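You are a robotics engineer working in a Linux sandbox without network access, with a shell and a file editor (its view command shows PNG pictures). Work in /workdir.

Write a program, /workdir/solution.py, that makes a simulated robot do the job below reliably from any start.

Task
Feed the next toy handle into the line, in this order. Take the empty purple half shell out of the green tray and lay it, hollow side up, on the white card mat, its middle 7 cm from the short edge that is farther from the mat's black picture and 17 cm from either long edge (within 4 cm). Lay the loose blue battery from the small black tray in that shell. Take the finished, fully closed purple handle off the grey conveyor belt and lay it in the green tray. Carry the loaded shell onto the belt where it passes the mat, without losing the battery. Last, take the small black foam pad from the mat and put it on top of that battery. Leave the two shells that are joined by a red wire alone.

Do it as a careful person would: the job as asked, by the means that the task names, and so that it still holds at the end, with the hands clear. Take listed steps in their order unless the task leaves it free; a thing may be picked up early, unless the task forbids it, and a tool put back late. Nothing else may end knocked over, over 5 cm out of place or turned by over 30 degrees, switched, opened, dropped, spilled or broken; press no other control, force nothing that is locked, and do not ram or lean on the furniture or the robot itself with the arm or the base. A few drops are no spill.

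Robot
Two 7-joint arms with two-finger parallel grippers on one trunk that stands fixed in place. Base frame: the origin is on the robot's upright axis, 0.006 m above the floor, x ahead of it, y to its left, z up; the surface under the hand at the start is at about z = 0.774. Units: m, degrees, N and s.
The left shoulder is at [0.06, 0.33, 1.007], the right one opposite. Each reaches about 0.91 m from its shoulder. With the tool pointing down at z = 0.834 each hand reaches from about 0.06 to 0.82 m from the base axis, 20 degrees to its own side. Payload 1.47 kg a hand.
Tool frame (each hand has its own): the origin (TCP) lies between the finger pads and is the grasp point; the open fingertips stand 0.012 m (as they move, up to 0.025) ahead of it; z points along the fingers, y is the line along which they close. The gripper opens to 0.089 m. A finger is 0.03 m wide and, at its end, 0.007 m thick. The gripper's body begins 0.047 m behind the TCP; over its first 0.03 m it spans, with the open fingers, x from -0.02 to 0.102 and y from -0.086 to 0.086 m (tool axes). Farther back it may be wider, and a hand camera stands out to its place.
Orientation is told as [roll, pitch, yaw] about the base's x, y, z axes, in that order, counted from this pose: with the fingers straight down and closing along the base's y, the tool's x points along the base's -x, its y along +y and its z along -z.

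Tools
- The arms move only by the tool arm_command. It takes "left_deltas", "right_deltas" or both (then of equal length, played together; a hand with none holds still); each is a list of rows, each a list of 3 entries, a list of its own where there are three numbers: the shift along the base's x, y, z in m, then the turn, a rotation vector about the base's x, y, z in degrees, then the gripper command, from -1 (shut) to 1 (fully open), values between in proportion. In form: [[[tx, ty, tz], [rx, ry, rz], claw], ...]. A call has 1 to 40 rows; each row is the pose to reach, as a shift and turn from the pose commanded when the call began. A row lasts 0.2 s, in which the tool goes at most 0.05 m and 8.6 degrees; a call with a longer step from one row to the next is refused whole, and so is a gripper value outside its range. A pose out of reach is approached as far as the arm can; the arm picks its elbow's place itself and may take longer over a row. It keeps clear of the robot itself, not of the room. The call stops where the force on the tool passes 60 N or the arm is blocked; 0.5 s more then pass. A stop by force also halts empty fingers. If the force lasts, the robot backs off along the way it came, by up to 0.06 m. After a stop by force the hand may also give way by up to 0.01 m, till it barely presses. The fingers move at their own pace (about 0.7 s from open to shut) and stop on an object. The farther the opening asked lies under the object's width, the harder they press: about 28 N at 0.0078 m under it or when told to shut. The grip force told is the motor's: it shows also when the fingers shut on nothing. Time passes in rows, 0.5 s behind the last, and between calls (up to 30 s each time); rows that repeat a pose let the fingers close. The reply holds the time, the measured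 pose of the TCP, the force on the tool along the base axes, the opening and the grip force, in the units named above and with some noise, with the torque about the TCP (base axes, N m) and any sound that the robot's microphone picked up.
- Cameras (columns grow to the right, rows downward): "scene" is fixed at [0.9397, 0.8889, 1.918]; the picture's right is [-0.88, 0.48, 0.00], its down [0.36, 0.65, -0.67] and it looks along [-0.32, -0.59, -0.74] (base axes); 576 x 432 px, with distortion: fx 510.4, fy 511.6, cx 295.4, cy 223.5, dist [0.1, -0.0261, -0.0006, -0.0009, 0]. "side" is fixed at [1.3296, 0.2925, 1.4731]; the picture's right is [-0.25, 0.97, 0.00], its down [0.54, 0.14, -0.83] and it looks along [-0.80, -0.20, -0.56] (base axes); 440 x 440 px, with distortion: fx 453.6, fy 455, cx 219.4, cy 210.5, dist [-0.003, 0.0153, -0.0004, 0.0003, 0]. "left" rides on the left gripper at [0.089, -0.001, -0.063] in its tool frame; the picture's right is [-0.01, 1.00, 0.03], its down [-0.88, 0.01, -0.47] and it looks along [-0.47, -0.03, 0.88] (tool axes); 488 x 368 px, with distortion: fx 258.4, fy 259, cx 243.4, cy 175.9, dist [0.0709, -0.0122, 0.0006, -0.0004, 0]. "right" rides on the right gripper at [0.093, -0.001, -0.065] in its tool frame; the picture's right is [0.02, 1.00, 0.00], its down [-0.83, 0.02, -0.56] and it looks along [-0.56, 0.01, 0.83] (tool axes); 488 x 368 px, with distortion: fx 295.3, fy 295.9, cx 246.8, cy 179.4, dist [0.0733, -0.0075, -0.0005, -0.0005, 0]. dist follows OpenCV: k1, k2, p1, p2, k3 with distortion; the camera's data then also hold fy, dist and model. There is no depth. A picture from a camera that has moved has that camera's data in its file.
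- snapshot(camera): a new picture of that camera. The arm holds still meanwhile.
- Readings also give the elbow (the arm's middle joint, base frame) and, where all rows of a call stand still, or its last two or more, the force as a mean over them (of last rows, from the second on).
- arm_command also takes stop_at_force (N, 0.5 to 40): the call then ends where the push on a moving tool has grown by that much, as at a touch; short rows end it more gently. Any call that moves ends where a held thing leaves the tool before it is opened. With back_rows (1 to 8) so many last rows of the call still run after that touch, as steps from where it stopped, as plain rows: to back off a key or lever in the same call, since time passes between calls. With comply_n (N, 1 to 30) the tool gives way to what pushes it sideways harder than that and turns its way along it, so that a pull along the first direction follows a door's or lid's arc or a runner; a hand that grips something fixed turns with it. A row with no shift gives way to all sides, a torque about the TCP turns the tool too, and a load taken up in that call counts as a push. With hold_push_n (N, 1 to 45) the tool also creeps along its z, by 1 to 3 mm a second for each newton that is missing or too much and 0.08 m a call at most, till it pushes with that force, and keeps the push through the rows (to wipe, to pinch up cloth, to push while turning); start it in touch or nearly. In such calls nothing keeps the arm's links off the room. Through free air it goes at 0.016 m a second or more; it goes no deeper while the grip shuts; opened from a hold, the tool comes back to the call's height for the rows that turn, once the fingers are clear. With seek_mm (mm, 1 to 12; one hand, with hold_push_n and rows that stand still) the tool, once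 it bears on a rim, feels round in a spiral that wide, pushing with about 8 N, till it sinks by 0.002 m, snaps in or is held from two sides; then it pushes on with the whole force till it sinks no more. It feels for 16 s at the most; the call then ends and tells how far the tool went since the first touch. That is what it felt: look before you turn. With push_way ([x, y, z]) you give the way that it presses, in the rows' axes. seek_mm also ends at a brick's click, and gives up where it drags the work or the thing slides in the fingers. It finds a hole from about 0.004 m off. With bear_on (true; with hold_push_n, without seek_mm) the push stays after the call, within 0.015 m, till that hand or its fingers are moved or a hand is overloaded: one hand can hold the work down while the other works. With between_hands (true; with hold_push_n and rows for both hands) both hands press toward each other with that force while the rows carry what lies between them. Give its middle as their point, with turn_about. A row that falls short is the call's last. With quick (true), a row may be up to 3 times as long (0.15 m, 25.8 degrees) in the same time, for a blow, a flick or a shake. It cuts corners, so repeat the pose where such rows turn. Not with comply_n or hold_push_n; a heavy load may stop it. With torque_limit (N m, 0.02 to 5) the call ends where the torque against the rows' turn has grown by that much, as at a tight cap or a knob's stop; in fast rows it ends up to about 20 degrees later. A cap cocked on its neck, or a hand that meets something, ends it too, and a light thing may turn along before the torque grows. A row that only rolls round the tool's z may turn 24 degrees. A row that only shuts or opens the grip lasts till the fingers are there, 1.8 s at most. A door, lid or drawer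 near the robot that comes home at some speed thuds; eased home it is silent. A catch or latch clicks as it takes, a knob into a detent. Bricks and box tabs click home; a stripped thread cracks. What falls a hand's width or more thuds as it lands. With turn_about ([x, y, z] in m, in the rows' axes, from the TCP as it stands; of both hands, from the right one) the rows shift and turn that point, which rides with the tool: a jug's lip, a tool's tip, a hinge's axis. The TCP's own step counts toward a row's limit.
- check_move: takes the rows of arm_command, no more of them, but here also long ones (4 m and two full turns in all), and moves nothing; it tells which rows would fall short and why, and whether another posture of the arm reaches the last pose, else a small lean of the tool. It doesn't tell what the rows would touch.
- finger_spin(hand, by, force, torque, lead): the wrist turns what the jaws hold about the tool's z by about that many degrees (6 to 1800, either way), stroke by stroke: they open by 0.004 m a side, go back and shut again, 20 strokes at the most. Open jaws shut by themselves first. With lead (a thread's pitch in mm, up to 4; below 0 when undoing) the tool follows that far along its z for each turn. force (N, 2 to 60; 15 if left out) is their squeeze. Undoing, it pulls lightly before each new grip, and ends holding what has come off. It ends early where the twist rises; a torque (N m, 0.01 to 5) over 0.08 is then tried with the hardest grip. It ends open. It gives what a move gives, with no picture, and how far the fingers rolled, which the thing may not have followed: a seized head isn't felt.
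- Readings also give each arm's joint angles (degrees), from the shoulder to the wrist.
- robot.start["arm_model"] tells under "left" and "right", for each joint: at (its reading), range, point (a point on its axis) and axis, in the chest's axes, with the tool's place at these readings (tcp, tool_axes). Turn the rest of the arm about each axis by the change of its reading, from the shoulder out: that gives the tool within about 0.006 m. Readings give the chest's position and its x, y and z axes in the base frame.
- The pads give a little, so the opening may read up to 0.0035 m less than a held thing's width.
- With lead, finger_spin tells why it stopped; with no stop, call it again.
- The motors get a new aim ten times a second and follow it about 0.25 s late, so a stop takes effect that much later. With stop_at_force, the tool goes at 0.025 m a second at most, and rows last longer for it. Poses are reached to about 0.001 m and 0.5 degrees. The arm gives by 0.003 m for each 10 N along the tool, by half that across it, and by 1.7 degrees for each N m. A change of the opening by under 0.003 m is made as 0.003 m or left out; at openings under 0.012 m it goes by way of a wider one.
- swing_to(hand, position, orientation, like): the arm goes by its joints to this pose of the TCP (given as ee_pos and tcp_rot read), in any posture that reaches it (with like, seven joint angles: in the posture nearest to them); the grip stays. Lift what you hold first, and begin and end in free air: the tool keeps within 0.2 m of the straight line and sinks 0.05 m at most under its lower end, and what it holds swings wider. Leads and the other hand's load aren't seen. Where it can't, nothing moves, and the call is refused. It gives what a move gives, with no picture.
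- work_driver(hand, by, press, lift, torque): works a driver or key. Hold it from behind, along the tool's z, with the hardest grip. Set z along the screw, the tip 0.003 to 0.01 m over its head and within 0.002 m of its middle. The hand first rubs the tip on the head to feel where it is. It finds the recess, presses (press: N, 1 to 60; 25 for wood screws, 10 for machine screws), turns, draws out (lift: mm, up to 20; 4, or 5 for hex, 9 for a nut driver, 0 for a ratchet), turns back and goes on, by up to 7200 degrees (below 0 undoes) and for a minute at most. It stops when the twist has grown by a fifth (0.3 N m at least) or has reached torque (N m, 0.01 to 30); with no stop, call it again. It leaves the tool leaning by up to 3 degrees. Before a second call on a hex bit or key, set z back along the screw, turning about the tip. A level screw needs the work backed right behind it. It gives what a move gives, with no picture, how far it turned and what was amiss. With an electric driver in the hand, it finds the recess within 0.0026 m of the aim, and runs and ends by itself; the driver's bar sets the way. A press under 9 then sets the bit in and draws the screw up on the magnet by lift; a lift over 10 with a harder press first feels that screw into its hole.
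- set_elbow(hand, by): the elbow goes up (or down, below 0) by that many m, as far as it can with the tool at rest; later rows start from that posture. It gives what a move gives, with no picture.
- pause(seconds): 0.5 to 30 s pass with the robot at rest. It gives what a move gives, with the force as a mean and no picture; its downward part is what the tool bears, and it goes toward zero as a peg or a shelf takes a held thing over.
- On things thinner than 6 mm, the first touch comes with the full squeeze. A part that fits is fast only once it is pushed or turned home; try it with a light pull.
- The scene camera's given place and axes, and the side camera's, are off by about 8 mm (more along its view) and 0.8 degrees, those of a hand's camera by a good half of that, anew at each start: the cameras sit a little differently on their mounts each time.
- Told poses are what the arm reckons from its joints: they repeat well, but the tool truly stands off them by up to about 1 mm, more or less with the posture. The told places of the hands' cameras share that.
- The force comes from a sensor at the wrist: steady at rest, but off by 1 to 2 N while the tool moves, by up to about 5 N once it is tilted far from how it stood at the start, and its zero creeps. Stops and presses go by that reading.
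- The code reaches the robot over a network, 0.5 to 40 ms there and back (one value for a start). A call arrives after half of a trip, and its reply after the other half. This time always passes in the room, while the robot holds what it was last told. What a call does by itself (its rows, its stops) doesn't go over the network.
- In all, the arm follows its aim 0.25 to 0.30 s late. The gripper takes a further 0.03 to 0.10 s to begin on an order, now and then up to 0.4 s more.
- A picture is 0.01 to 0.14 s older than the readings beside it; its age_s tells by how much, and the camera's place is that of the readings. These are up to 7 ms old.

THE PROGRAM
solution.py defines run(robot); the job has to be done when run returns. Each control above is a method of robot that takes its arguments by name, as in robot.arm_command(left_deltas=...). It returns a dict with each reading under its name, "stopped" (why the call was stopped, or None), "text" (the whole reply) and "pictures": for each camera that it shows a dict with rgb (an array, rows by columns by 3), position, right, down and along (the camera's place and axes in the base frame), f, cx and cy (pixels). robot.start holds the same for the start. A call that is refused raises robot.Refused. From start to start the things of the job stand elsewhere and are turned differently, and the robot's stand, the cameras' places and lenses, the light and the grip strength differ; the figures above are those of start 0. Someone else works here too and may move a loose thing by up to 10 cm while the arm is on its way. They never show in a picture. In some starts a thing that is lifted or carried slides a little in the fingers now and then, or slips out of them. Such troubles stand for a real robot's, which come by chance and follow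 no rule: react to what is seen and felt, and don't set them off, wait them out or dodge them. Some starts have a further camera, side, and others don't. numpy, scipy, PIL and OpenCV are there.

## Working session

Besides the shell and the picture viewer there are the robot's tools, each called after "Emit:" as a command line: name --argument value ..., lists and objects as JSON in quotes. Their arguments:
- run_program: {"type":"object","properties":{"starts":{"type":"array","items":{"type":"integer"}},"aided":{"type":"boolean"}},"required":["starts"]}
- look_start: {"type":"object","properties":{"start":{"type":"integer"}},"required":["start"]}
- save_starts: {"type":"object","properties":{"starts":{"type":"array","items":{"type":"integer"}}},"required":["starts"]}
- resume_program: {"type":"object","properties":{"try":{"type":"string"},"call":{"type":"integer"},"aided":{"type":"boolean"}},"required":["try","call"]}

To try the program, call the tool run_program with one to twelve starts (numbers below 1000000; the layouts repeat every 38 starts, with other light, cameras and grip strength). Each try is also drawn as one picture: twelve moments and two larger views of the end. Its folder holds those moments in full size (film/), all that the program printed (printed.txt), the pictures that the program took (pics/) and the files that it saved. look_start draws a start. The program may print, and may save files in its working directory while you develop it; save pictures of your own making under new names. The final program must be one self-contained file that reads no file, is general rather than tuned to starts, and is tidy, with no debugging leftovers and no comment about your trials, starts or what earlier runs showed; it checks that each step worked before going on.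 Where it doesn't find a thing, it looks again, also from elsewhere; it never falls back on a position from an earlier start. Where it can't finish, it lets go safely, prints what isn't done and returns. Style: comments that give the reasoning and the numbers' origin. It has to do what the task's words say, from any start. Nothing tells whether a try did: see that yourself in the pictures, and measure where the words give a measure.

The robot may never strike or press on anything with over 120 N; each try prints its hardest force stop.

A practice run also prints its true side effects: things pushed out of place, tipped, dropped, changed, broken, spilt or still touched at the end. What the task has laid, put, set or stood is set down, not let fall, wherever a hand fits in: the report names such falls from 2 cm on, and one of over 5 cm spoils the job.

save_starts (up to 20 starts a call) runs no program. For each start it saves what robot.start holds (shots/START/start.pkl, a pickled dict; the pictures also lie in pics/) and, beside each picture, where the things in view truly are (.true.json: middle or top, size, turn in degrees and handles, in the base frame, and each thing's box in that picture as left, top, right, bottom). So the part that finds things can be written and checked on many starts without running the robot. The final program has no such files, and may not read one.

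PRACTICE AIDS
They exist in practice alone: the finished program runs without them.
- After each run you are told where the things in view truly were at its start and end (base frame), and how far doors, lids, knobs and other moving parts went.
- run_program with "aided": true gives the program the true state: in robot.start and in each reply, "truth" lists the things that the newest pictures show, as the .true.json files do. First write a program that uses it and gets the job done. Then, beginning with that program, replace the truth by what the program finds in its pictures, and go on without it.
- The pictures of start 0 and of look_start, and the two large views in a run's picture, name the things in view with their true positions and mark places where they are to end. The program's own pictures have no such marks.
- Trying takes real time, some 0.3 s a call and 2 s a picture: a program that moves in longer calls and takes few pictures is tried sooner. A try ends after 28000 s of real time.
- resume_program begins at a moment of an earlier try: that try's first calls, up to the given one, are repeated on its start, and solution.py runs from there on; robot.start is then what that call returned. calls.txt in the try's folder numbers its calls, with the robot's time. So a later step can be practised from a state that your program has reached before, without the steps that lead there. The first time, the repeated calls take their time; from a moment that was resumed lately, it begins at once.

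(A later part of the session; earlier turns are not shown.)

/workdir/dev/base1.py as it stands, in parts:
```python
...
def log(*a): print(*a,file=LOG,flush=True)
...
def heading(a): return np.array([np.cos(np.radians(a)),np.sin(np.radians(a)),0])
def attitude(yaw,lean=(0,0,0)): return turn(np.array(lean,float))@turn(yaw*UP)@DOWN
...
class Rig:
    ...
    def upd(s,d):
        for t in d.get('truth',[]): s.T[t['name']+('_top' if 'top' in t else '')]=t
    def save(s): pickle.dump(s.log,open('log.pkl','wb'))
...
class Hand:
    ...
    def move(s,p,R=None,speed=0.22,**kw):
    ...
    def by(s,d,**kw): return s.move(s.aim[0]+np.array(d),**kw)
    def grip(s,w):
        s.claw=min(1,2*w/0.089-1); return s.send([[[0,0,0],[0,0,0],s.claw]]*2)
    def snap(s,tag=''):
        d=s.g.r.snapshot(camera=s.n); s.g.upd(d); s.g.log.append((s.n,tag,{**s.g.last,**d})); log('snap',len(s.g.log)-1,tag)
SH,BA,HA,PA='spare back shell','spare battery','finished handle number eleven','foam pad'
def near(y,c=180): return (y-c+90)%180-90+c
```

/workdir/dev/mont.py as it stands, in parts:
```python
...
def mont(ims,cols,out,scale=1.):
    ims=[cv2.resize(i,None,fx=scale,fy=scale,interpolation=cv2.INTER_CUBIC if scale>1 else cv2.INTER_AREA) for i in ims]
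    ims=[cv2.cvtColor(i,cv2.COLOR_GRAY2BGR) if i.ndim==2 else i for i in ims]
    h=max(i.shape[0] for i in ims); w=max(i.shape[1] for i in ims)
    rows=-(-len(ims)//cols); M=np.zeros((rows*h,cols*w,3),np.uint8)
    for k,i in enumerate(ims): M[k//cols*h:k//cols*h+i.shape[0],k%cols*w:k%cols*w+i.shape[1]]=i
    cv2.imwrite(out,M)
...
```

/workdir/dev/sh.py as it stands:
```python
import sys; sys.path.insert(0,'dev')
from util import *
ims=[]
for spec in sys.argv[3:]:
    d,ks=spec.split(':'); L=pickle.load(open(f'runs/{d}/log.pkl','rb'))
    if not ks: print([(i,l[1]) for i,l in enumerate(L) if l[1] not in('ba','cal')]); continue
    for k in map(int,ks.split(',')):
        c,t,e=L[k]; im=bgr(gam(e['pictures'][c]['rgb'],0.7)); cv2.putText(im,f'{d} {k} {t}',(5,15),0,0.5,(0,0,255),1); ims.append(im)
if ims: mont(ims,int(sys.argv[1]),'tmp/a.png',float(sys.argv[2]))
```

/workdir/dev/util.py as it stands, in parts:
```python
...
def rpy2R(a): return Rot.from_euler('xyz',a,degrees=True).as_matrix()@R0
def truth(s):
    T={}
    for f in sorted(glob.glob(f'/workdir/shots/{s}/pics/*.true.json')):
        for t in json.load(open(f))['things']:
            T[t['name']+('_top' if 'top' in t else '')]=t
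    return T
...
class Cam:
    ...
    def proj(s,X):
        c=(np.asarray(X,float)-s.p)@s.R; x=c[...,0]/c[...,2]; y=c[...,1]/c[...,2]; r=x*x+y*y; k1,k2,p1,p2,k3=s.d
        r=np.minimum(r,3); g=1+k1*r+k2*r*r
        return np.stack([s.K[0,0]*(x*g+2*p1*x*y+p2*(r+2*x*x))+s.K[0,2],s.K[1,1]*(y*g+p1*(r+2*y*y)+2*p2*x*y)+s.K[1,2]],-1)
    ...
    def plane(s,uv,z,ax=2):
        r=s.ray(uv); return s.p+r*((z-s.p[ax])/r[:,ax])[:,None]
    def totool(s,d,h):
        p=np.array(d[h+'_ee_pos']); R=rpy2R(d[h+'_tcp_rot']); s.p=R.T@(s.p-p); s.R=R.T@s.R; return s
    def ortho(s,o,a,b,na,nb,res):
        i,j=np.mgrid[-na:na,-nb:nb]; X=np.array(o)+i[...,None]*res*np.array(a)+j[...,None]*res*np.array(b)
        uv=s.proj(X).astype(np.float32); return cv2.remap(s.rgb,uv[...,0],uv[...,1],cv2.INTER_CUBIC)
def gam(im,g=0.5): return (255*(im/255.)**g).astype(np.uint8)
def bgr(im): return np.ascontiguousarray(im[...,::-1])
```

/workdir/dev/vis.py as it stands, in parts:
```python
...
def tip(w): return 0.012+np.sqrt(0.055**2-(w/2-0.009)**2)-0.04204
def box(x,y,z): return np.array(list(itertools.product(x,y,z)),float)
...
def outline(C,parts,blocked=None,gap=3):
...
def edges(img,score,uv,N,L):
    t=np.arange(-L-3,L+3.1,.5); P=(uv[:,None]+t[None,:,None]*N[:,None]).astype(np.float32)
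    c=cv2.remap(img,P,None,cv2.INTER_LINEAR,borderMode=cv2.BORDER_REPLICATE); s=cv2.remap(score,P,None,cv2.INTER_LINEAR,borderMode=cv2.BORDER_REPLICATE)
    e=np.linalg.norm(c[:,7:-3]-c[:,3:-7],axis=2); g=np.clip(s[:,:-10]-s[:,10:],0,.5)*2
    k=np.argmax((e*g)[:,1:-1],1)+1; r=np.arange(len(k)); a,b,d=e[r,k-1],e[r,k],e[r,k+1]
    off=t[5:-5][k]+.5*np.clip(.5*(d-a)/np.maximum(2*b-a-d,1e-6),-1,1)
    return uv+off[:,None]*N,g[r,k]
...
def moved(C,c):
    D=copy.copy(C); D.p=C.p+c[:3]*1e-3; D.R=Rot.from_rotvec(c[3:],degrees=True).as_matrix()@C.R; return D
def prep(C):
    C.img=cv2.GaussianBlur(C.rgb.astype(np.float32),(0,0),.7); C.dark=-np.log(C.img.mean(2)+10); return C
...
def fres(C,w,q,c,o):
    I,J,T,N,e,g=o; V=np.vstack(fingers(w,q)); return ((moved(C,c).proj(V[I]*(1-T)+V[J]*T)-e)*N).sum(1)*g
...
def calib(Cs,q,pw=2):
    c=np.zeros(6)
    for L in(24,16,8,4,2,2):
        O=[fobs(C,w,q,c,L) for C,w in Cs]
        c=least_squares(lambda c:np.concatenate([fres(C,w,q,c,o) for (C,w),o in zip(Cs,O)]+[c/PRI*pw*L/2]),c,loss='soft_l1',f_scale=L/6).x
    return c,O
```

View /workdir/tmp/a.png

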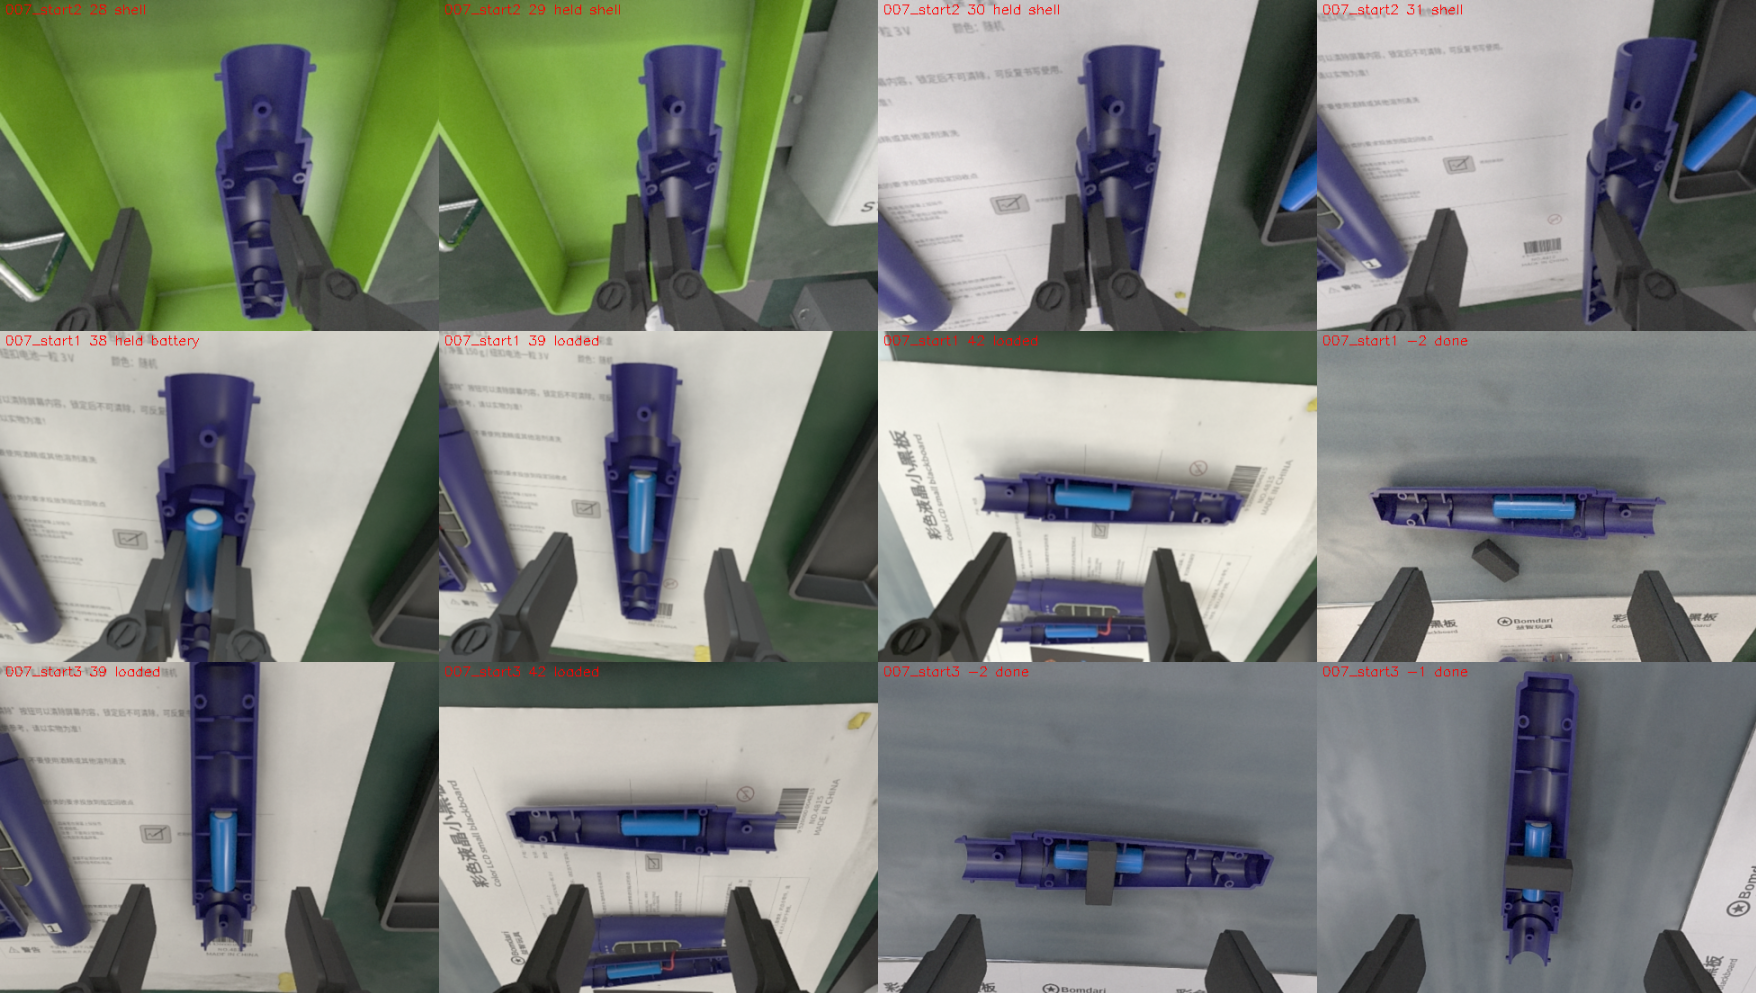

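```bash
cd /workdir; cat > dev/ba.py <<'E'
from vis import *
def world(d,h,c):
    C=moved(Cam(d['pictures'][h]).totool(d,h),c); p=np.array(d[h+'_ee_pos']); R=rpy2R(d[h+'_tcp_rot']); C.p=p+R@C.p; C.R=R@C.R; return C
def ba(L,h,mat):
    D=[d for c,t,d in L if c==h and t=='ba']; sift=cv2.SIFT_create(contrastThreshold=0.015); F=[]; res=0.0007; o=np.array(mat['top']); a=np.radians(mat['yaw']); A=np.array([np.cos(a),np.sin(a),0]); B=np.array([-A[1],A[0],0])
    for d in D:
        C=world(d,h,np.zeros(6)); im=cv2.cvtColor(C.ortho(o,A,B,360,235,res),cv2.COLOR_RGB2GRAY); k,de=sift.detectAndCompute(im,None)
        P=np.array([x.pt for x in k]); X=o+(P[:,1:]-360)*res*A+(P[:,:1]-235)*res*B; F.append((C.proj(X),X,de))
    M=[]
    for i in range(len(D)):
        for j in range(i):
            m=[(x.queryIdx,x.trainIdx) for x,y in cv2.BFMatcher().knnMatch(F[i][2],F[j][2],k=2) if x.distance<.7*y.distance]
            m=np.array([x for x in m if np.linalg.norm(F[i][1][x[0]]-F[j][1][x[1]])<0.03])
            if len(m)<10: continue
            _,ok=cv2.findHomography(F[i][1][m[:,0],:2]*1e3,F[j][1][m[:,1],:2]*1e3,cv2.RANSAC,.7); m=m[ok[:,0]>0]; M.append((i,j,F[i][0][m[:,0]],F[j][0][m[:,1]]))
    def f(x):
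        Cs=[world(d,h,x[:6]) for d in D]; z=o[2]+x[6]*1e-3
        for C,e in zip(Cs,x[7:].reshape(-1,3)): C.p=C.p+e*1e-3
        return np.concatenate([((Cs[i].plane(u,z)-Cs[j].plane(v,z))[:,:2]*1e3).ravel() for i,j,u,v in M]+[x[7:]*2])
    r=least_squares(f,np.zeros(7+3*len(D)),loss='soft_l1',f_scale=.5); return r.x[:7],np.median(abs(r.fun)),len(r.fun)//2
if __name__=='__main__':
    q=np.array([13.9936,-0.7103,0.767,15.968,7.136,8.7334,13.4836,11.0542])*1e-3; out={}; G=[]
    for s in (1,2,3):
        L=pickle.load(open(f'runs/007_start{s}/log.pkl','rb'))
        for h in('left','right'):
            x,e,n=ba(L,h,truth(s)['card mat_top']); g=[(prep(Cam(d['pictures'][h]).totool(d,h)),d[h+'_width']) for c,t,d in L if c==h and t=='cal'][1:4]
            c,O=calib(g,q,pw=1); out[s,h]=x[:6]; G.append((g,x[:6],O))
            pt=np.array([0,0,0.04]); uv=moved(g[0][0],x[:6]).proj(pt)
            print(s,h,np.round(x,2),round(e,2),n,'\n   fingers',np.round(c,2),'err at z=.04',np.round((moved(g[0][0],c).plane(uv,0.04)-pt)*1e3,2))
    pickle.dump((out,),open('tmp/ba.pkl','wb'))
E
python3 dev/ba.py; cat > tmp/g1.py <<'E'
import sys; sys.path.insert(0,'dev')
from ba import *
cal=pickle.load(open('tmp/ba.pkl','rb'))[0]; ims=[]
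for s,k,n,hh in((3,32,'spare back shell',.0095),(1,32,'spare back shell',.0095),(3,41,'spare back shell',.0095),(3,44,'finished handle number eleven',0)):
    L=pickle.load(open(f'runs/007_start{s}/log.pkl','rb')); h,t,d=L[k]; T=[x for x in d['truth'] if x['name']==n][0]
    a=np.radians(T['yaw']+90); A=np.array([np.cos(a),np.sin(a),0.035]); B=np.array([-A[1],A[0],0])
    im=bgr(gam(world(d,h,cal[s,h]).ortho(np.array(T['centre'])+[0,0,hh],B,A,180,760,0.000125),.6))
    for x in range(-90,91,10): cv2.line(im,(760+x*8,0),(760+x*8,14),(0,0,255),1); cv2.putText(im,str(x),(762+x*8,14),0,.4,(0,0,255))
    ims.append(im)
mont(ims,1,'tmp/a.png')
E
python3 tmp/g1.py
```

```text
1 left [-151.46   -3.85  255.48   -0.03    0.51   -0.29   -0.  ] 0.0 6924 
   fingers [ 1.21 -3.41 -1.23 -0.15  1.92 -0.43] err at z=.04 [[58.17  0.62  0.  ]]
1 right [-143.95   -4.55  257.84   -0.19   -0.1     0.7    -0.98] 0.0 4820 
   fingers [-2.97  1.27  3.34 -0.3   1.13  0.2 ] err at z=.04 [[47.25  8.07  0.  ]]
2 left [-144.05   -1.56  254.8     0.12   -0.06   -0.07    1.5 ] 0.0 7366 
   fingers [ 0.59 -0.6  -5.95  0.04  0.97 -0.17] err at z=.04 [[47.06  1.58  0.  ]]
2 right [-149.91   -2.19  255.78   -0.36   -0.33    0.2    -0.5 ] 0.0 4114 
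   fingers [ 1.74  3.59 -4.2  -0.36  1.03  0.21] err at z=.04 [[58.33  5.35  0.  ]]
3 left [-145.66    3.65  254.86   -0.     -0.27    0.11   -0.47] 0.0 8312 
   fingers [ 1.57 -1.67 -7.25 -0.18  2.36 -0.  ] err at z=.04 [[53.84 -5.2  -0.  ]]
3 right [-154.07   -3.33  259.72   -0.27   -0.38   -0.57   -1.41] 0.0 5836 
   fingers [-2.81 -1.31  0.3  -0.31  1.49 -0.67] err at z=.04 [[57.1   2.85 -0.  ]]
```

View /workdir/tmp/a.png

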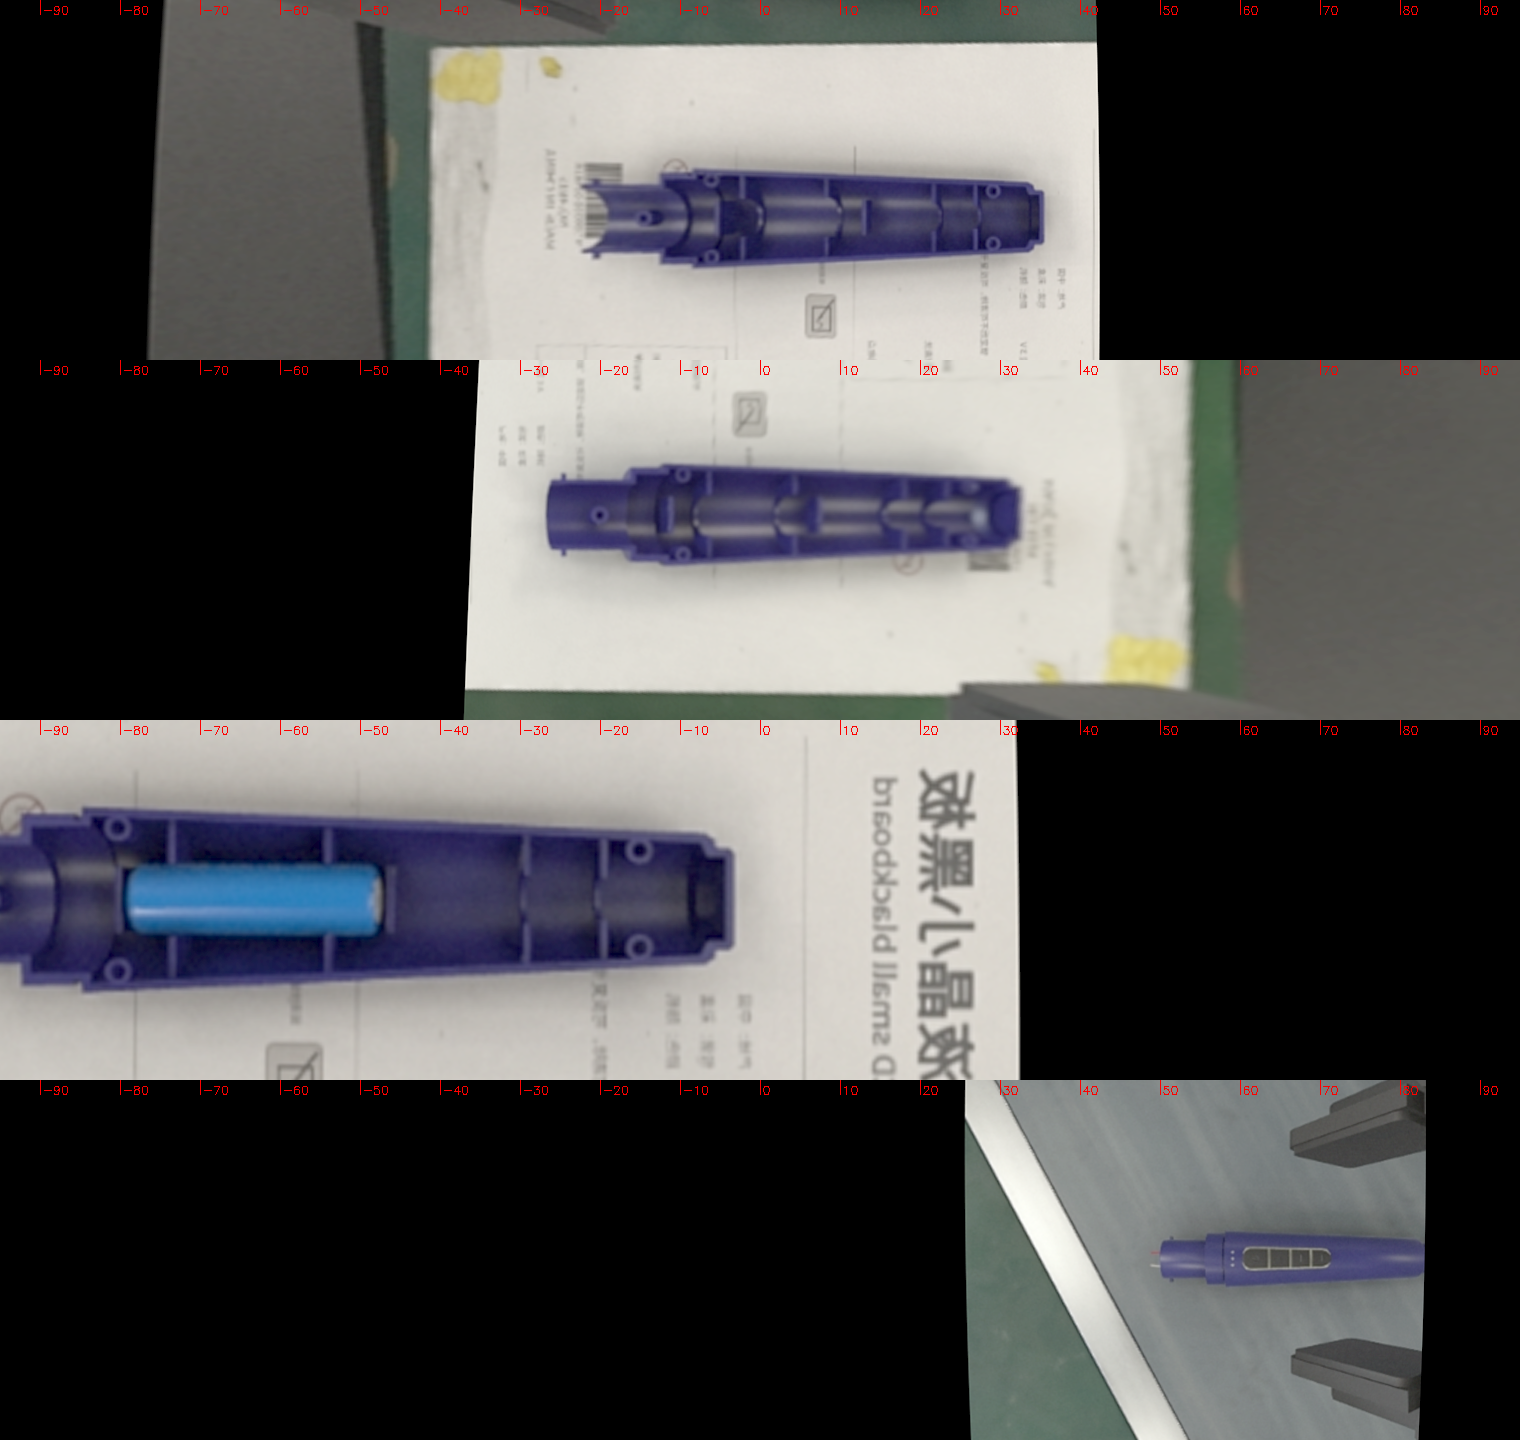

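```bash
cd /workdir; python3 - <<'E'
s=open('dev/ba.py').read()
s=s.replace("if c==h and t=='ba']; sift","if c==h and t=='ba']+[d for c,t,d in L if c==h and t=='cal'][:1]+[L[k][2] for k in ((49,50,54,55,56) if h=='left' else (31,32,33,40,41,42,43))]; sift")
s=s.replace("        P=np.array([x.pt for x in k]);","        if len(k)<5: F.append(None); continue\n        P=np.array([x.pt for x in k]);").replace("            m=[(x.queryIdx","            if F[i] is None or F[j] is None: continue\n            m=[(x.queryIdx")
s=s.replace("((Cs[i].plane(u,z)-Cs[j].plane(v,z))[:,:2]*1e3).ravel() for i,j,u,v in M]+[x[7:]*2]","(Cs[j].proj(Cs[i].plane(u,z))-v).ravel() for i,j,u,v in M]+[x[7:]*2]").replace("m=m[ok[:,0]>0];","m=m[ok[:,0]>0]; m=m[::max(1,len(m)//40)];").replace("if len(m)<10: continue","if len(m)<15: continue")
open('dev/ba.py','w').write(s)
E
python3 dev/ba.py; python3 tmp/g1.py
```

```text
1 left [ 2.01 -3.09 -0.78 -0.05  0.52 -0.31  0.17] 0.13 3079 
   fingers [ 1.21 -3.41 -1.23 -0.15  1.92 -0.43] err at z=.04 [[3.34 0.06 0.  ]]
1 right [-1.98  2.07  3.06 -0.11 -0.13  0.48  0.29] 0.14 4685 
   fingers [-2.97  1.27  3.34 -0.3   1.13  0.2 ] err at z=.04 [[2.88 0.09 0.  ]]
2 left [ 1.22  0.15 -6.9   0.11 -0.05 -0.07 -0.34] 0.13 2806 
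   fingers [ 0.59 -0.6  -5.95  0.04  0.97 -0.17] err at z=.04 [[ 3.23 -0.43  0.  ]]
2 right [ 3.15  3.8  -4.03 -0.32 -0.32  0.18 -0.29] 0.15 2906 
   fingers [ 1.74  3.59 -4.2  -0.36  1.03  0.21] err at z=.04 [[ 2.96 -0.06 -0.  ]]
3 left [ 4.66 -1.27 -5.21 -0.03 -0.28  0.17  0.23] 0.11 3031 
   fingers [ 1.57 -1.67 -7.25 -0.18  2.36 -0.  ] err at z=.04 [[3.5  0.05 0.  ]]
3 right [-1.17 -1.09  1.82 -0.22 -0.38 -0.67 -0.68] 0.13 4905 
   fingers [-2.81 -1.31  0.3  -0.31  1.49 -0.67] err at z=.04 [[ 3.08 -0.03 -0.  ]]
```

View /workdir/tmp/a.png

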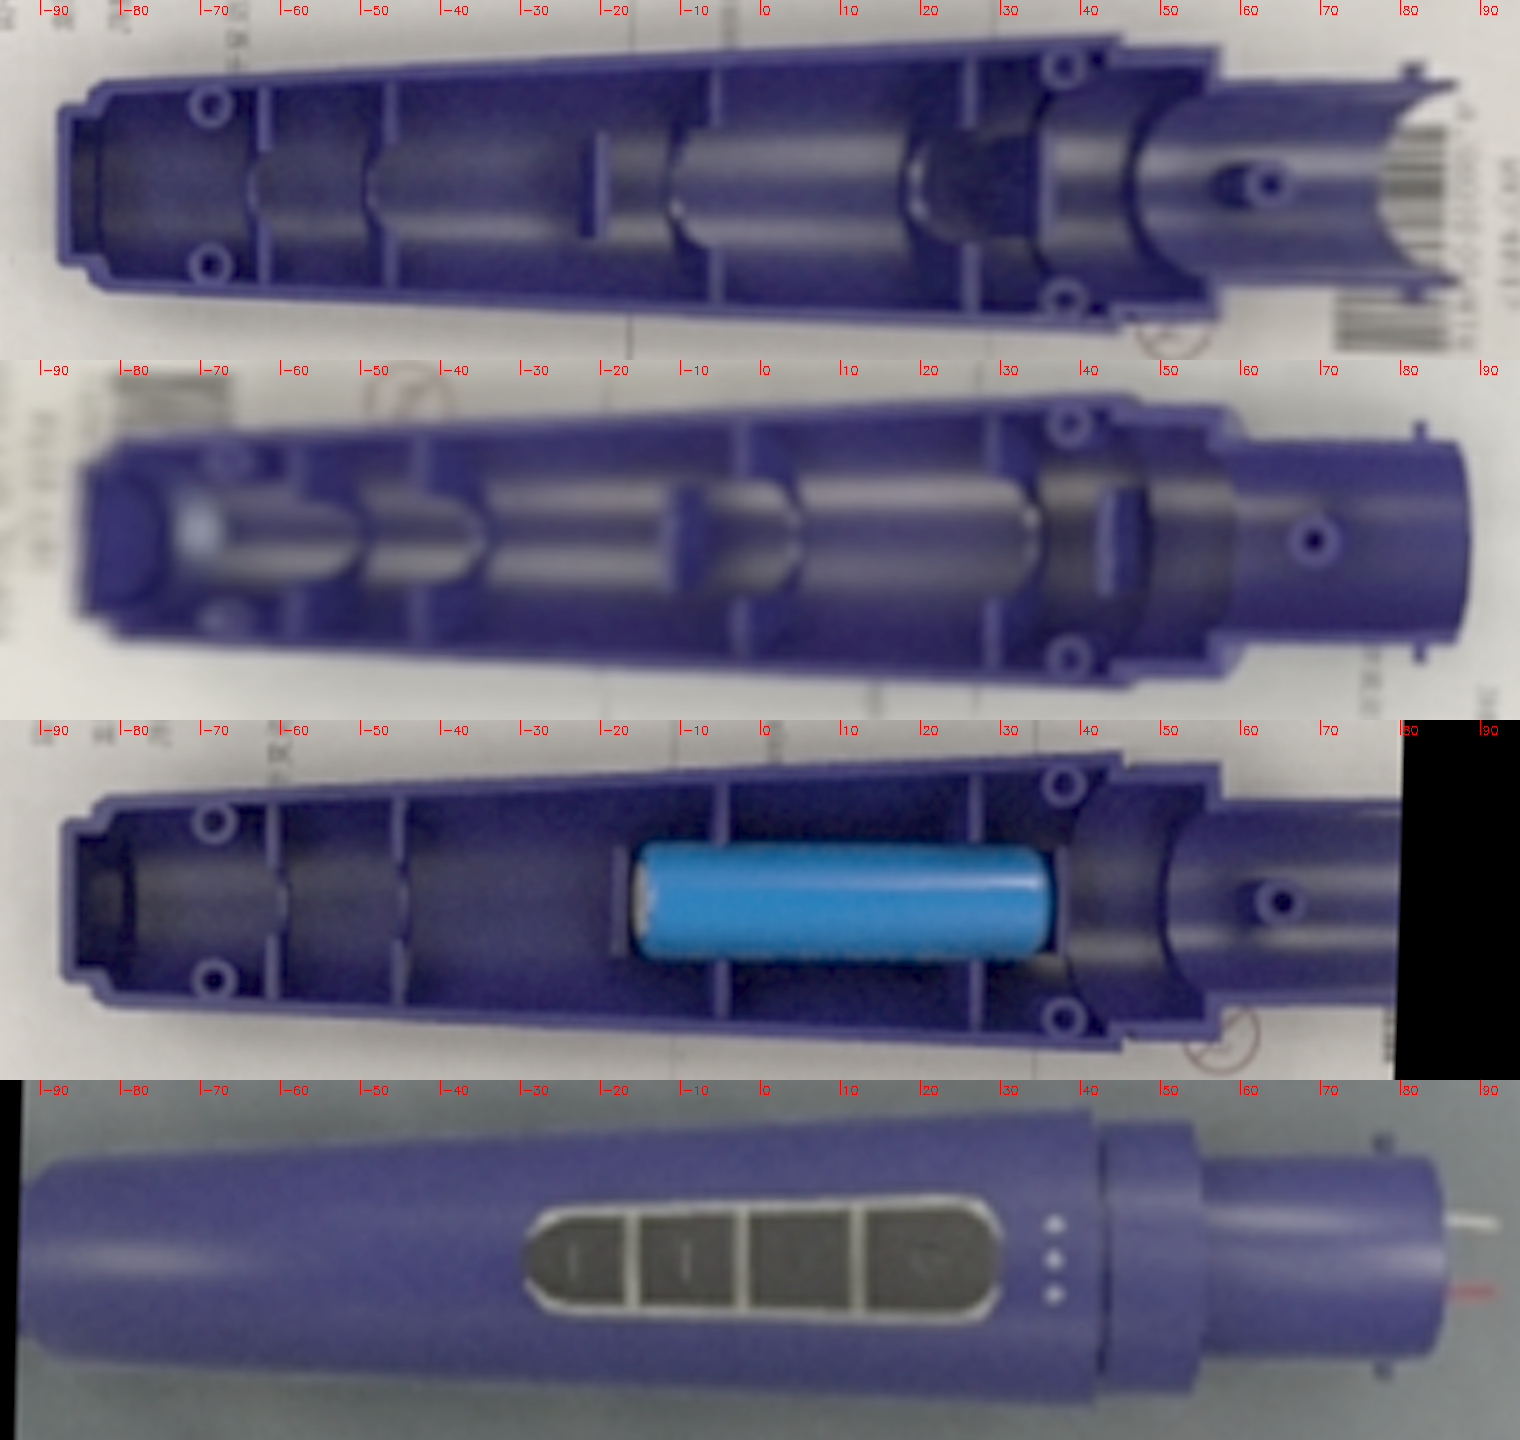

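```bash
cd /workdir; cat > tmp/f3.py <<'E'
import sys; sys.path.insert(0,'dev')
import vis
from ba import *
def fingers(w,q):
    px,pz,py,x1,y1,x2,y2,z2,z1,px2,x1b,y0=q; t=tip(w); out=[]
    def slab(xa,xb,ya,yb,z): return np.vstack([box((-xa,xa),(s*(w/2+ya),s*(w/2+yb)),(t-z,)),box((-xb,xb),(s*(w/2+ya),s*(w/2+yb)),(t-0.03,))])
    for s in(-1,1): out+=[slab(px,px2,y0,py,pz),slab(x1,x1b,py,y1,z1),slab(x2,x2,py,y2,z2)]
    return out
vis.fingers=fingers
def fobs(C,w,q,c,L):
    D=moved(C,c); parts=fingers(w,q); I,J,T,N,uv=outline(D,parts); V=np.vstack(parts); ok=(V[I]*(1-T)+V[J]*T)[:,2]>tip(w)-0.025
    I,J,T,N,uv=I[ok],J[ok],T[ok],N[ok],uv[ok]; e,g=edges(C.img,C.dark,uv,N,L); return I,J,T,N,e,g
vis.fobs=fobs
cal=pickle.load(open('tmp/ba.pkl','rb'))[0]; G=[]
for s in (1,2,3):
    L=pickle.load(open(f'runs/007_start{s}/log.pkl','rb'))
    for h in('left','right'): G.append(([(prep(Cam(d['pictures'][h]).totool(d,h)),d[h+'_width']) for c,t,d in L if c==h and t=='cal'][:4],cal[s,h]))
q=np.array([14.5,0.5,1.5,15.5,7.1,9,13.5,11,0,14.5,15.5,0])*1e-3
for Lr in (8,6,4,3,2,2,2):
    O=[[fobs(C,w,q,c,Lr) for C,w in g] for g,c in G]
    r=least_squares(lambda x:np.concatenate([fres(C,w,x*1e-3,c,o) for (g,c),oo in zip(G,O) for (C,w),o in zip(g,oo)]+[(x-q*1e3)*.3]),q*1e3,loss='soft_l1',f_scale=.4); q=r.x*1e-3
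print(np.round(q*1e3,2),np.median(abs(r.fun)))
for pw,sel in((2,[1,2,3]),(4,[1,3]),(4,[2]),(4,[1])):
  print(pw,sel)
  for g,c0 in G:
    c,O=calib([g[i] for i in sel],q,pw); out=[]
    for pt in ([0,0,0.02],[0,0,0.06],[0.05,0,0.15]):
        pt=np.array(pt); out.append(np.round((moved(g[0][0],c).plane(moved(g[0][0],c0).proj(pt),pt[2])-pt)[0,:2]*1e3,1))
    print(np.round(c-c0,2),*out)
E
python3 tmp/f3.py; grep -n "" runs/007_start1/calls.txt | sed -n '150,162p' | cut -c1-120
```

```text
[14.93  1.09  0.12 14.53  7.27  7.35 14.04 11.02  1.17 15.2  15.59  0.03] 0.3448464520142249
2 [1, 2, 3]
[ 0.82 -0.4   0.61 -0.13 -0.43 -0.14] [0.1 0. ] [-0.2  0.1] [-0.7  0.2]
[-0.28 -0.17  0.09  0.15  0.1  -0.18] [ 0.1 -0.1] [ 0.1 -0.2] [ 0.1 -0.6]
[ 0.06 -0.7   0.61 -0.09  0.01 -0.05] [ 0.7 -0.5] [ 0.5 -0.4] [ 0.2 -0.3]
[-0.65  0.13 -0.29  0.15  0.3   0.06] [ 0.1 -0.2] [ 0.2 -0.3] [ 0.5 -0.5]
[-0.31 -0.63 -0.1  -0.25  0.12 -0.21] [-0.   0.1] [0.  0.3] [0.2 0.5]
[-0.29 -0.02 -0.94  0.05  0.33 -0.01] [-0.3 -0.1] [ 0.1 -0.1] [ 0.8 -0.2]
4 [1, 3]
[ 0.94 -0.08  0.72 -0.02 -0.5  -0.04] [0.1 0. ] [-0.2  0. ] [-0.8  0. ]
[-0.28 -0.35  0.04  0.11  0.12 -0.26] [ 0.1 -0.1] [ 0.1 -0.2] [ 0.2 -0.6]
[-0.03 -0.68  0.61 -0.09  0.04 -0.03] [ 0.7 -0.5] [ 0.5 -0.4] [ 0.2 -0.3]
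[-0.73  0.01 -0.26  0.14  0.32  0.01] [ 0.1 -0.2] [ 0.2 -0.3] [ 0.5 -0.5]
[-0.45 -0.57 -0.37 -0.22  0.26 -0.19] [-0.   0.1] [0.2 0.2] [0.5 0.4]
[-0.29  0.31 -1.07  0.15  0.37  0.08] [-0.3 -0.1] [ 0.2 -0.2] [ 0.9 -0.3]
4 [2]
[ 0.85  0.09  0.78  0.01 -0.51  0.03] [0.1 0. ] [-0.3  0. ] [-0.9  0. ]
[-0.29 -0.34  0.06  0.1   0.12 -0.24] [ 0.1 -0.1] [ 0.1 -0.2] [ 0.1 -0.6]
[ 0.1  -0.55  0.49 -0.09  0.04  0.04] [ 0.7 -0.5] [ 0.6 -0.4] [ 0.3 -0.2]
[-0.53  0.17 -0.38  0.22  0.32  0.01] [ 0.1 -0.2] [ 0.3 -0.3] [ 0.7 -0.7]
[-0.58 -0.28 -0.23 -0.12  0.27 -0.14] [0.  0.1] [0.2 0.2] [0.4 0.3]
[-0.46  0.43 -0.84  0.2   0.38  0.17] [-0.2 -0.2] [ 0.2 -0.3] [ 0.8 -0.5]
4 [1]
[ 0.91  0.18  0.78  0.04 -0.51  0.06] [0.1 0. ] [-0.2 -0. ] [-0.9 -0. ]
[-0.32 -0.58  0.04  0.02  0.12 -0.32] [ 0.  -0.1] [ 0.  -0.1] [ 0.1 -0.5]
[-0.12 -0.64  0.65 -0.08  0.04 -0.01] [ 0.6 -0.5] [ 0.4 -0.4] [ 0.1 -0.3]
[-0.8  -0.18 -0.2   0.08  0.32 -0.05] [ 0.  -0.2] [ 0.2 -0.3] [ 0.4 -0.5]
[-0.31 -0.23 -0.55 -0.09  0.26 -0.12] [-0.1  0.1] [0.2 0.2] [0.6 0.2]
[-0.23  0.59 -1.16  0.21  0.37  0.19] [-0.3 -0.1] [ 0.1 -0.2] [ 1.  -0.4]
150:150 181.6 s snapshot
151:151 182.7 s arm_command
152:152 182.7 s snapshot
153:153 186.3 s arm_command
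154:154 186.3 s snapshot
155:155 187.4 s arm_command
156:156 187.4 s snapshot
157:157 190.6 s arm_command
158:158 190.6 s snapshot
159:159 192.0 s arm_command
160:160 194.2 s arm_command
161:161 195.6 s arm_command
162:162 196.7 s arm_command
```

```bash
cd /workdir; cat dev/base1.py > solution.py; cat >> solution.py <<'E'
def run(robot):
    g=Rig(robot); L,R=Hand(g,'left'),Hand(g,'right'); T=g.T
E
cat dev/base1.py > solution.py; cat >> solution.py <<'E'
def run(robot):
    robot.start=robot.pause(seconds=0.5)
    g=Rig(robot); L,R=Hand(g,'left'),Hand(g,'right'); T=g.T
    def rel(tag):
        a=T[SH]['yaw']+90; M=np.array([heading(a),heading(a+90),UP]); b=np.array(T[BA]['centre'])
        K=(np.array(T[PA]['corners'])-b)@M.T*1e3
        log('KEY',tag,np.round(M@(np.array(T[PA]['centre'])-b)*1e3,1),'top',round((T[PA]['top_z']-b[2])*1e3),'z',np.round(K[:,2]),'batt',np.round(M@(b-T[SH]['centre'])*1e3,1),T[BA]['tilt'],T[SH]['tilt'])
    try:
        for k,(al,lat,dz,dy) in enumerate([(0,0,0.5,0),(0,1,0.5,0),(0,-1,-1,0),(5,1,0,0),(0,0,0,20),(0,0,3,0),(0,1,0,45),(0,2,0,0),(0,0,1.5,90),(0,-3,0,0)]):
            c=np.array(T[PA]['centre']); K=np.array(T[PA]['corners']); e=max((K[1]-K[0],K[2]-K[1]),key=np.linalg.norm); y=near(np.degrees(np.arctan2(e[1],e[0])),130)
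            L.move(c+0.06*UP,attitude(y)); L.grip(0.028); L.move(c+(0.0235+0.0008*(k>0))*UP,speed=0.05,stop_at_force=3); L.grip(0.011); L.by(0.05*UP)
            b=np.array(T[BA]['centre']); a=T[SH]['yaw']+90; y=near(a,130)+dy
            L.move(b+0.07*UP,attitude(y)); L.snap('held pad'); off=np.array(T[PA]['centre'])-L.pos; off-=L.rot[:,1]*(off@L.rot[:,1])
            q=np.array(T[BA]['centre'])+(al*heading(a)+lat*heading(a+90)+(12+dz)*UP)*1e-3-off
            L.move(q+0.008*UP); L.move(q,speed=0.01); log('KEY ---',al,lat,dz,dy,np.round(off*1e3,1),np.round((L.pos-q)*1e3,1)); rel('held'); L.grip(0.026); rel('open'); L.by(0.04*UP,speed=0.04); L.grip(0.06); g.upd(robot.pause(seconds=6)); rel('end '); L.snap('done')
    finally: g.save()
E
```

```text
(no output)
```

Emit:
resume_program --try "007_start1" --call 157 --aided true

```text
start 1: the program ran to its end; ended at 414 s after 141 calls; force stops 0; side effects: none; picture: runs/008_start1/film.png
truly, at the start (base frame, m): spare back shell middle [0.475, -0.294, 0.794], turned -101.0 degrees; card mat top [0.418, 0.208, 0.786], turned -92.0 degrees; spare battery middle [0.395, -0.103, 0.794], turned 101.0 degrees; finished handle number eleven middle [0.762, 0.05, 0.801], turned -66.0 degrees; shell tray top [0.449, -0.349, 0.786], turned -101.0 degrees; conveyor belt top [0.74, 0.142, 0.784], turned -94.0 degrees; foam pad middle [0.467, 0.298, 0.792]; toy handle number one power button middle [0.441, 0.133, 0.809], slid to -0.0 (shut 0.0, open 0.001); toy handle number one mode button middle [0.425, 0.133, 0.808], slid to -0.0 (shut 0.0, open 0.001); toy handle number one plus button middle [0.412, 0.133, 0.808], slid to -0.0 (shut 0.0, open 0.001); toy handle number one minus button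 middle [0.399, 0.132, 0.807], slid to -0.0 (shut 0.0, open 0.001); front shell middle [0.418, 0.133, 0.798], turned -89.0 degrees; wire tool rest middle [0.439, -0.193, 0.811], turned -92.0 degrees; battery middle [0.436, 0.178, 0.797], turned -85.0 degrees; battery lead middle [0.396, 0.155, 0.796]; toy handle number one middle [0.424, 0.177, 0.794], turned -85.0 degrees
truly, at the end (base frame, m): spare back shell middle [0.69, 0.156, 0.791], turned 175.0 degrees; card mat top [0.418, 0.208, 0.786], turned -92.0 degrees; spare battery middle [0.689, 0.146, 0.793], turned -5.0 degrees; finished handle number eleven middle [0.455, -0.35, 0.804], turned -101.0 degrees; shell tray top [0.449, -0.349, 0.786], turned -101.0 degrees; conveyor belt top [0.74, 0.142, 0.784], turned -94.0 degrees; foam pad middle [0.688, 0.145, 0.805]; speed dial middle [0.397, -0.588, 0.857], turned to 0.0 degrees (shut -90.0, open 90.0); stop button middle [0.4, -0.533, 0.852], slid to -0.0 (shut 0.0, open 0.004); start button middle [0.403, -0.494, 0.852], slid to -0.0 (shut 0.0, open 0.004); direction switch middle [0.394, -0.638, 0.857], turned to -30.0 degrees (shut -30.0, open 30.0); reset button middle [0.449, -0.572, 0.852], slid to -0.0 (shut 0.0, open 0.004); main switch middle [0.391, -0.688, 0.857], turned to 45.0 degrees (shut -45.0, open 45.0); emergency stop knob middle [0.442, -0.686, 0.868], slid to 0.0 (shut 0.0, open 0.008); toy handle number one power button middle [0.441, 0.133, 0.809], slid to -0.0 (shut 0.0, open 0.001); battery middle [0.436, 0.178, 0.797], turned -85.0 degrees
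truly, parts that move: toy handle number one power button slides from 0 (shut) to 1 (open) mm: -0 at the start, -0 to -0 on the way, -0 at the end; toy handle number one mode button slides from 0 (shut) to 1 (open) mm: -0 at the start, -0 to -0 on the way, -0 at the end; toy handle number one plus button slides from 0 (shut) to 1 (open) mm: -0 at the start, -0 to -0 on the way, -0 at the end; toy handle number one minus button slides from 0 (shut) to 1 (open) mm: -0 at the start, -0 to -0 on the way, -0 at the end; start button slides from 0 (shut) to 4 (open) mm: -0 at the start, -0 to -0 on the way, -0 at the end; stop button slides from 0 (shut) to 4 (open) mm: -0 at the start, -0 to -0 on the way, -0 at the end; speed dial turns from -90 (shut) to 90 (open) degrees: 0 at the start, 0 to 0 on the way, 0 at the end; reset button slides from 0 (shut) to 4 (open) mm: -0 at the start, -0 to -0 on the way, -0 at the end
```

```bash
cd /workdir; d=$(ls -d runs/* | sort -V | tail -1); echo $d; grep -E "KEY|left the" $d/log.txt | sed 's/  */ /g; s/KEY //' | cut -c1-140; python3 dev/sh.py 5 0.7 $(basename $d):1,3,5,7,9,11,13,15,17,19
```

```text
runs/008_start1
--- 0 0 0.5 0 [ -0. 0.4 -23.1] [-0. 0.2 -0.2]
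held [ 0. 0. 12.] top 18 z [8. 8. 8. 8.] batt [ 9.1 -0.2 2. ] 0 2
open [ 0. 0. 12.] top 18 z [10. 10. 10. 10.] batt [ 9.1 -0.2 2. ] 0 2
end [ 0. 0. 12.] top 18 z [10. 10. 10. 10.] batt [ 9.1 -0.2 2. ] 0 2
--- 0 1 0.5 0 [ -0. 0.1 -24.5] [0.8 0.2 0.5]
held [-0.2 2. 13. ] top 19 z [9. 9. 9. 9.] batt [ 9.1 -0.2 2. ] 0 2
open [-0.2 2. 12. ] top 18 z [10. 10. 10. 10.] batt [ 9.1 -0.2 2. ] 0 2
end [-0.2 2. 12. ] top 18 z [10. 10. 10. 10.] batt [ 9.1 -0.2 2. ] 0 2
--- 0 -1 -1 0 [ -0.1 -0.2 -24.1] [ 0.2 -0.1 0.6]
held [ 0. 0. 12.] top 17 z [9. 7. 7. 9.] batt [10. -0.1 2. ] 7 2
open [-0.3 3. 12. ] top 19 z [16. 9. 9. 16.] batt [10.1 -1.1 2. ] 12 2
end [-0.3 3. 12. ] top 19 z [16. 9. 9. 16.] batt [10.1 -1.1 2. ] 12 2
--- 5 1 0 0 [ -0. -0.1 -25.1] [ 0.2 -0.1 0.3]
held [ 5.9 1.5 13. ] top 20 z [12. 11. 10. 11.] batt [10.1 -1.1 2. ] 10 2
open [ 5.9 1.5 13. ] top 19 z [16. 9. 9. 16.] batt [10.1 -1.1 2. ] 10 2
end [ 6. 0.5 13. ] top 19 z [16. 9. 9. 16.] batt [10.1 -1.1 2. ] 10 2
--- 0 0 0 20 [ -0.4 1.4 -24.7] [ 0.5 -0.5 0.6]
held [ 0.9 1.1 12. ] top 19 z [ 8. 9. 10. 10.] batt [10.1 -1.1 2. ] 9 2
open [-0.1 1. 12. ] top 19 z [16. 17. 9. 8.] batt [10.1 -1.1 2. ] 7 2
end [ 0.3 -4. 13. ] top 18 z [15. 15. 11. 10.] batt [10.1 -1.1 2. ] 7 2
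--- 0 0 3 0 [ -0.1 -0.4 -25.5] [ 0.2 -0.2 0. ]
held [-0.1 1. 15. ] top 21 z [14. 14. 12. 11.] batt [10.1 -1.1 2. ] 3 2
open [-1.1 0.9 12. ] top 18 z [14. 8. 8. 15.] batt [10.1 -1.1 2. ] 3 2
end [-1.1 0.9 12. ] top 18 z [14. 8. 8. 15.] batt [10.1 -1.1 2. ] 3 2
--- 0 1 0 45 [ 0.3 -0.5 -24.9] [0.9 0.2 0.2]
held [-0.1 1. 13. ] top 19 z [ 9. 10. 9. 9.] batt [10.1 -1.1 2. ] 3 2
open [-2.2 1.8 13. ] top 19 z [11. 17. 10. 9.] batt [11. -0. 2.] 5 2
end [-2.3 2.8 13. ] top 20 z [17. 17. 10. 10.] batt [10. -0.1 2. ] 0 2
--- 0 2 0 0 [ -0.1 -0.3 -24.7] [0.3 0.4 0.3]
held [-0.3 3. 13. ] top 20 z [ 9. 8. 9. 11.] batt [10. -0.1 2. ] 1 2
open [-0.3 3. 12. ] top 20 z [14. 11. 11. 14.] batt [10. -0.1 2. ] 0 2
end [-0.3 3. 12. ] top 20 z [14. 11. 11. 14.] batt [10. -0.1 2. ] 0 2
--- 0 0 1.5 90 [ -0.1 -0.1 -24.8] [0.2 0.2 0. ]
held [ 0. 0. 14.] top 22 z [12. 14. 13. 13.] batt [10. -0.1 2. ] 0 2
open [ 3.1 -0.7 15. ] top 23 z [13. 17. 18. 13.] batt [10. -0.1 2. ] 0 2
end [ 9.1 -1.2 13. ] top 20 z [16. 16. 10. 10.] batt [10. -0.1 2. ] 0 2
--- 0 -3 0 0 [ 0.1 0.7 -25.8] [0.1 0. 0.1]
held [ 0.3 -3. 13. ] top 21 z [11. 11. 11. 14.] batt [10. -0.1 2. ] 0 2
open [ 1.1 -0.9 12. ] top 18 z [10. 10. 10. 10.] batt [10. -0.1 2. ] 0 2
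end [ 1.1 -0.9 12. ] top 18 z [10. 10. 10. 10.] batt [10. -0.1 2. ] 0 2
```

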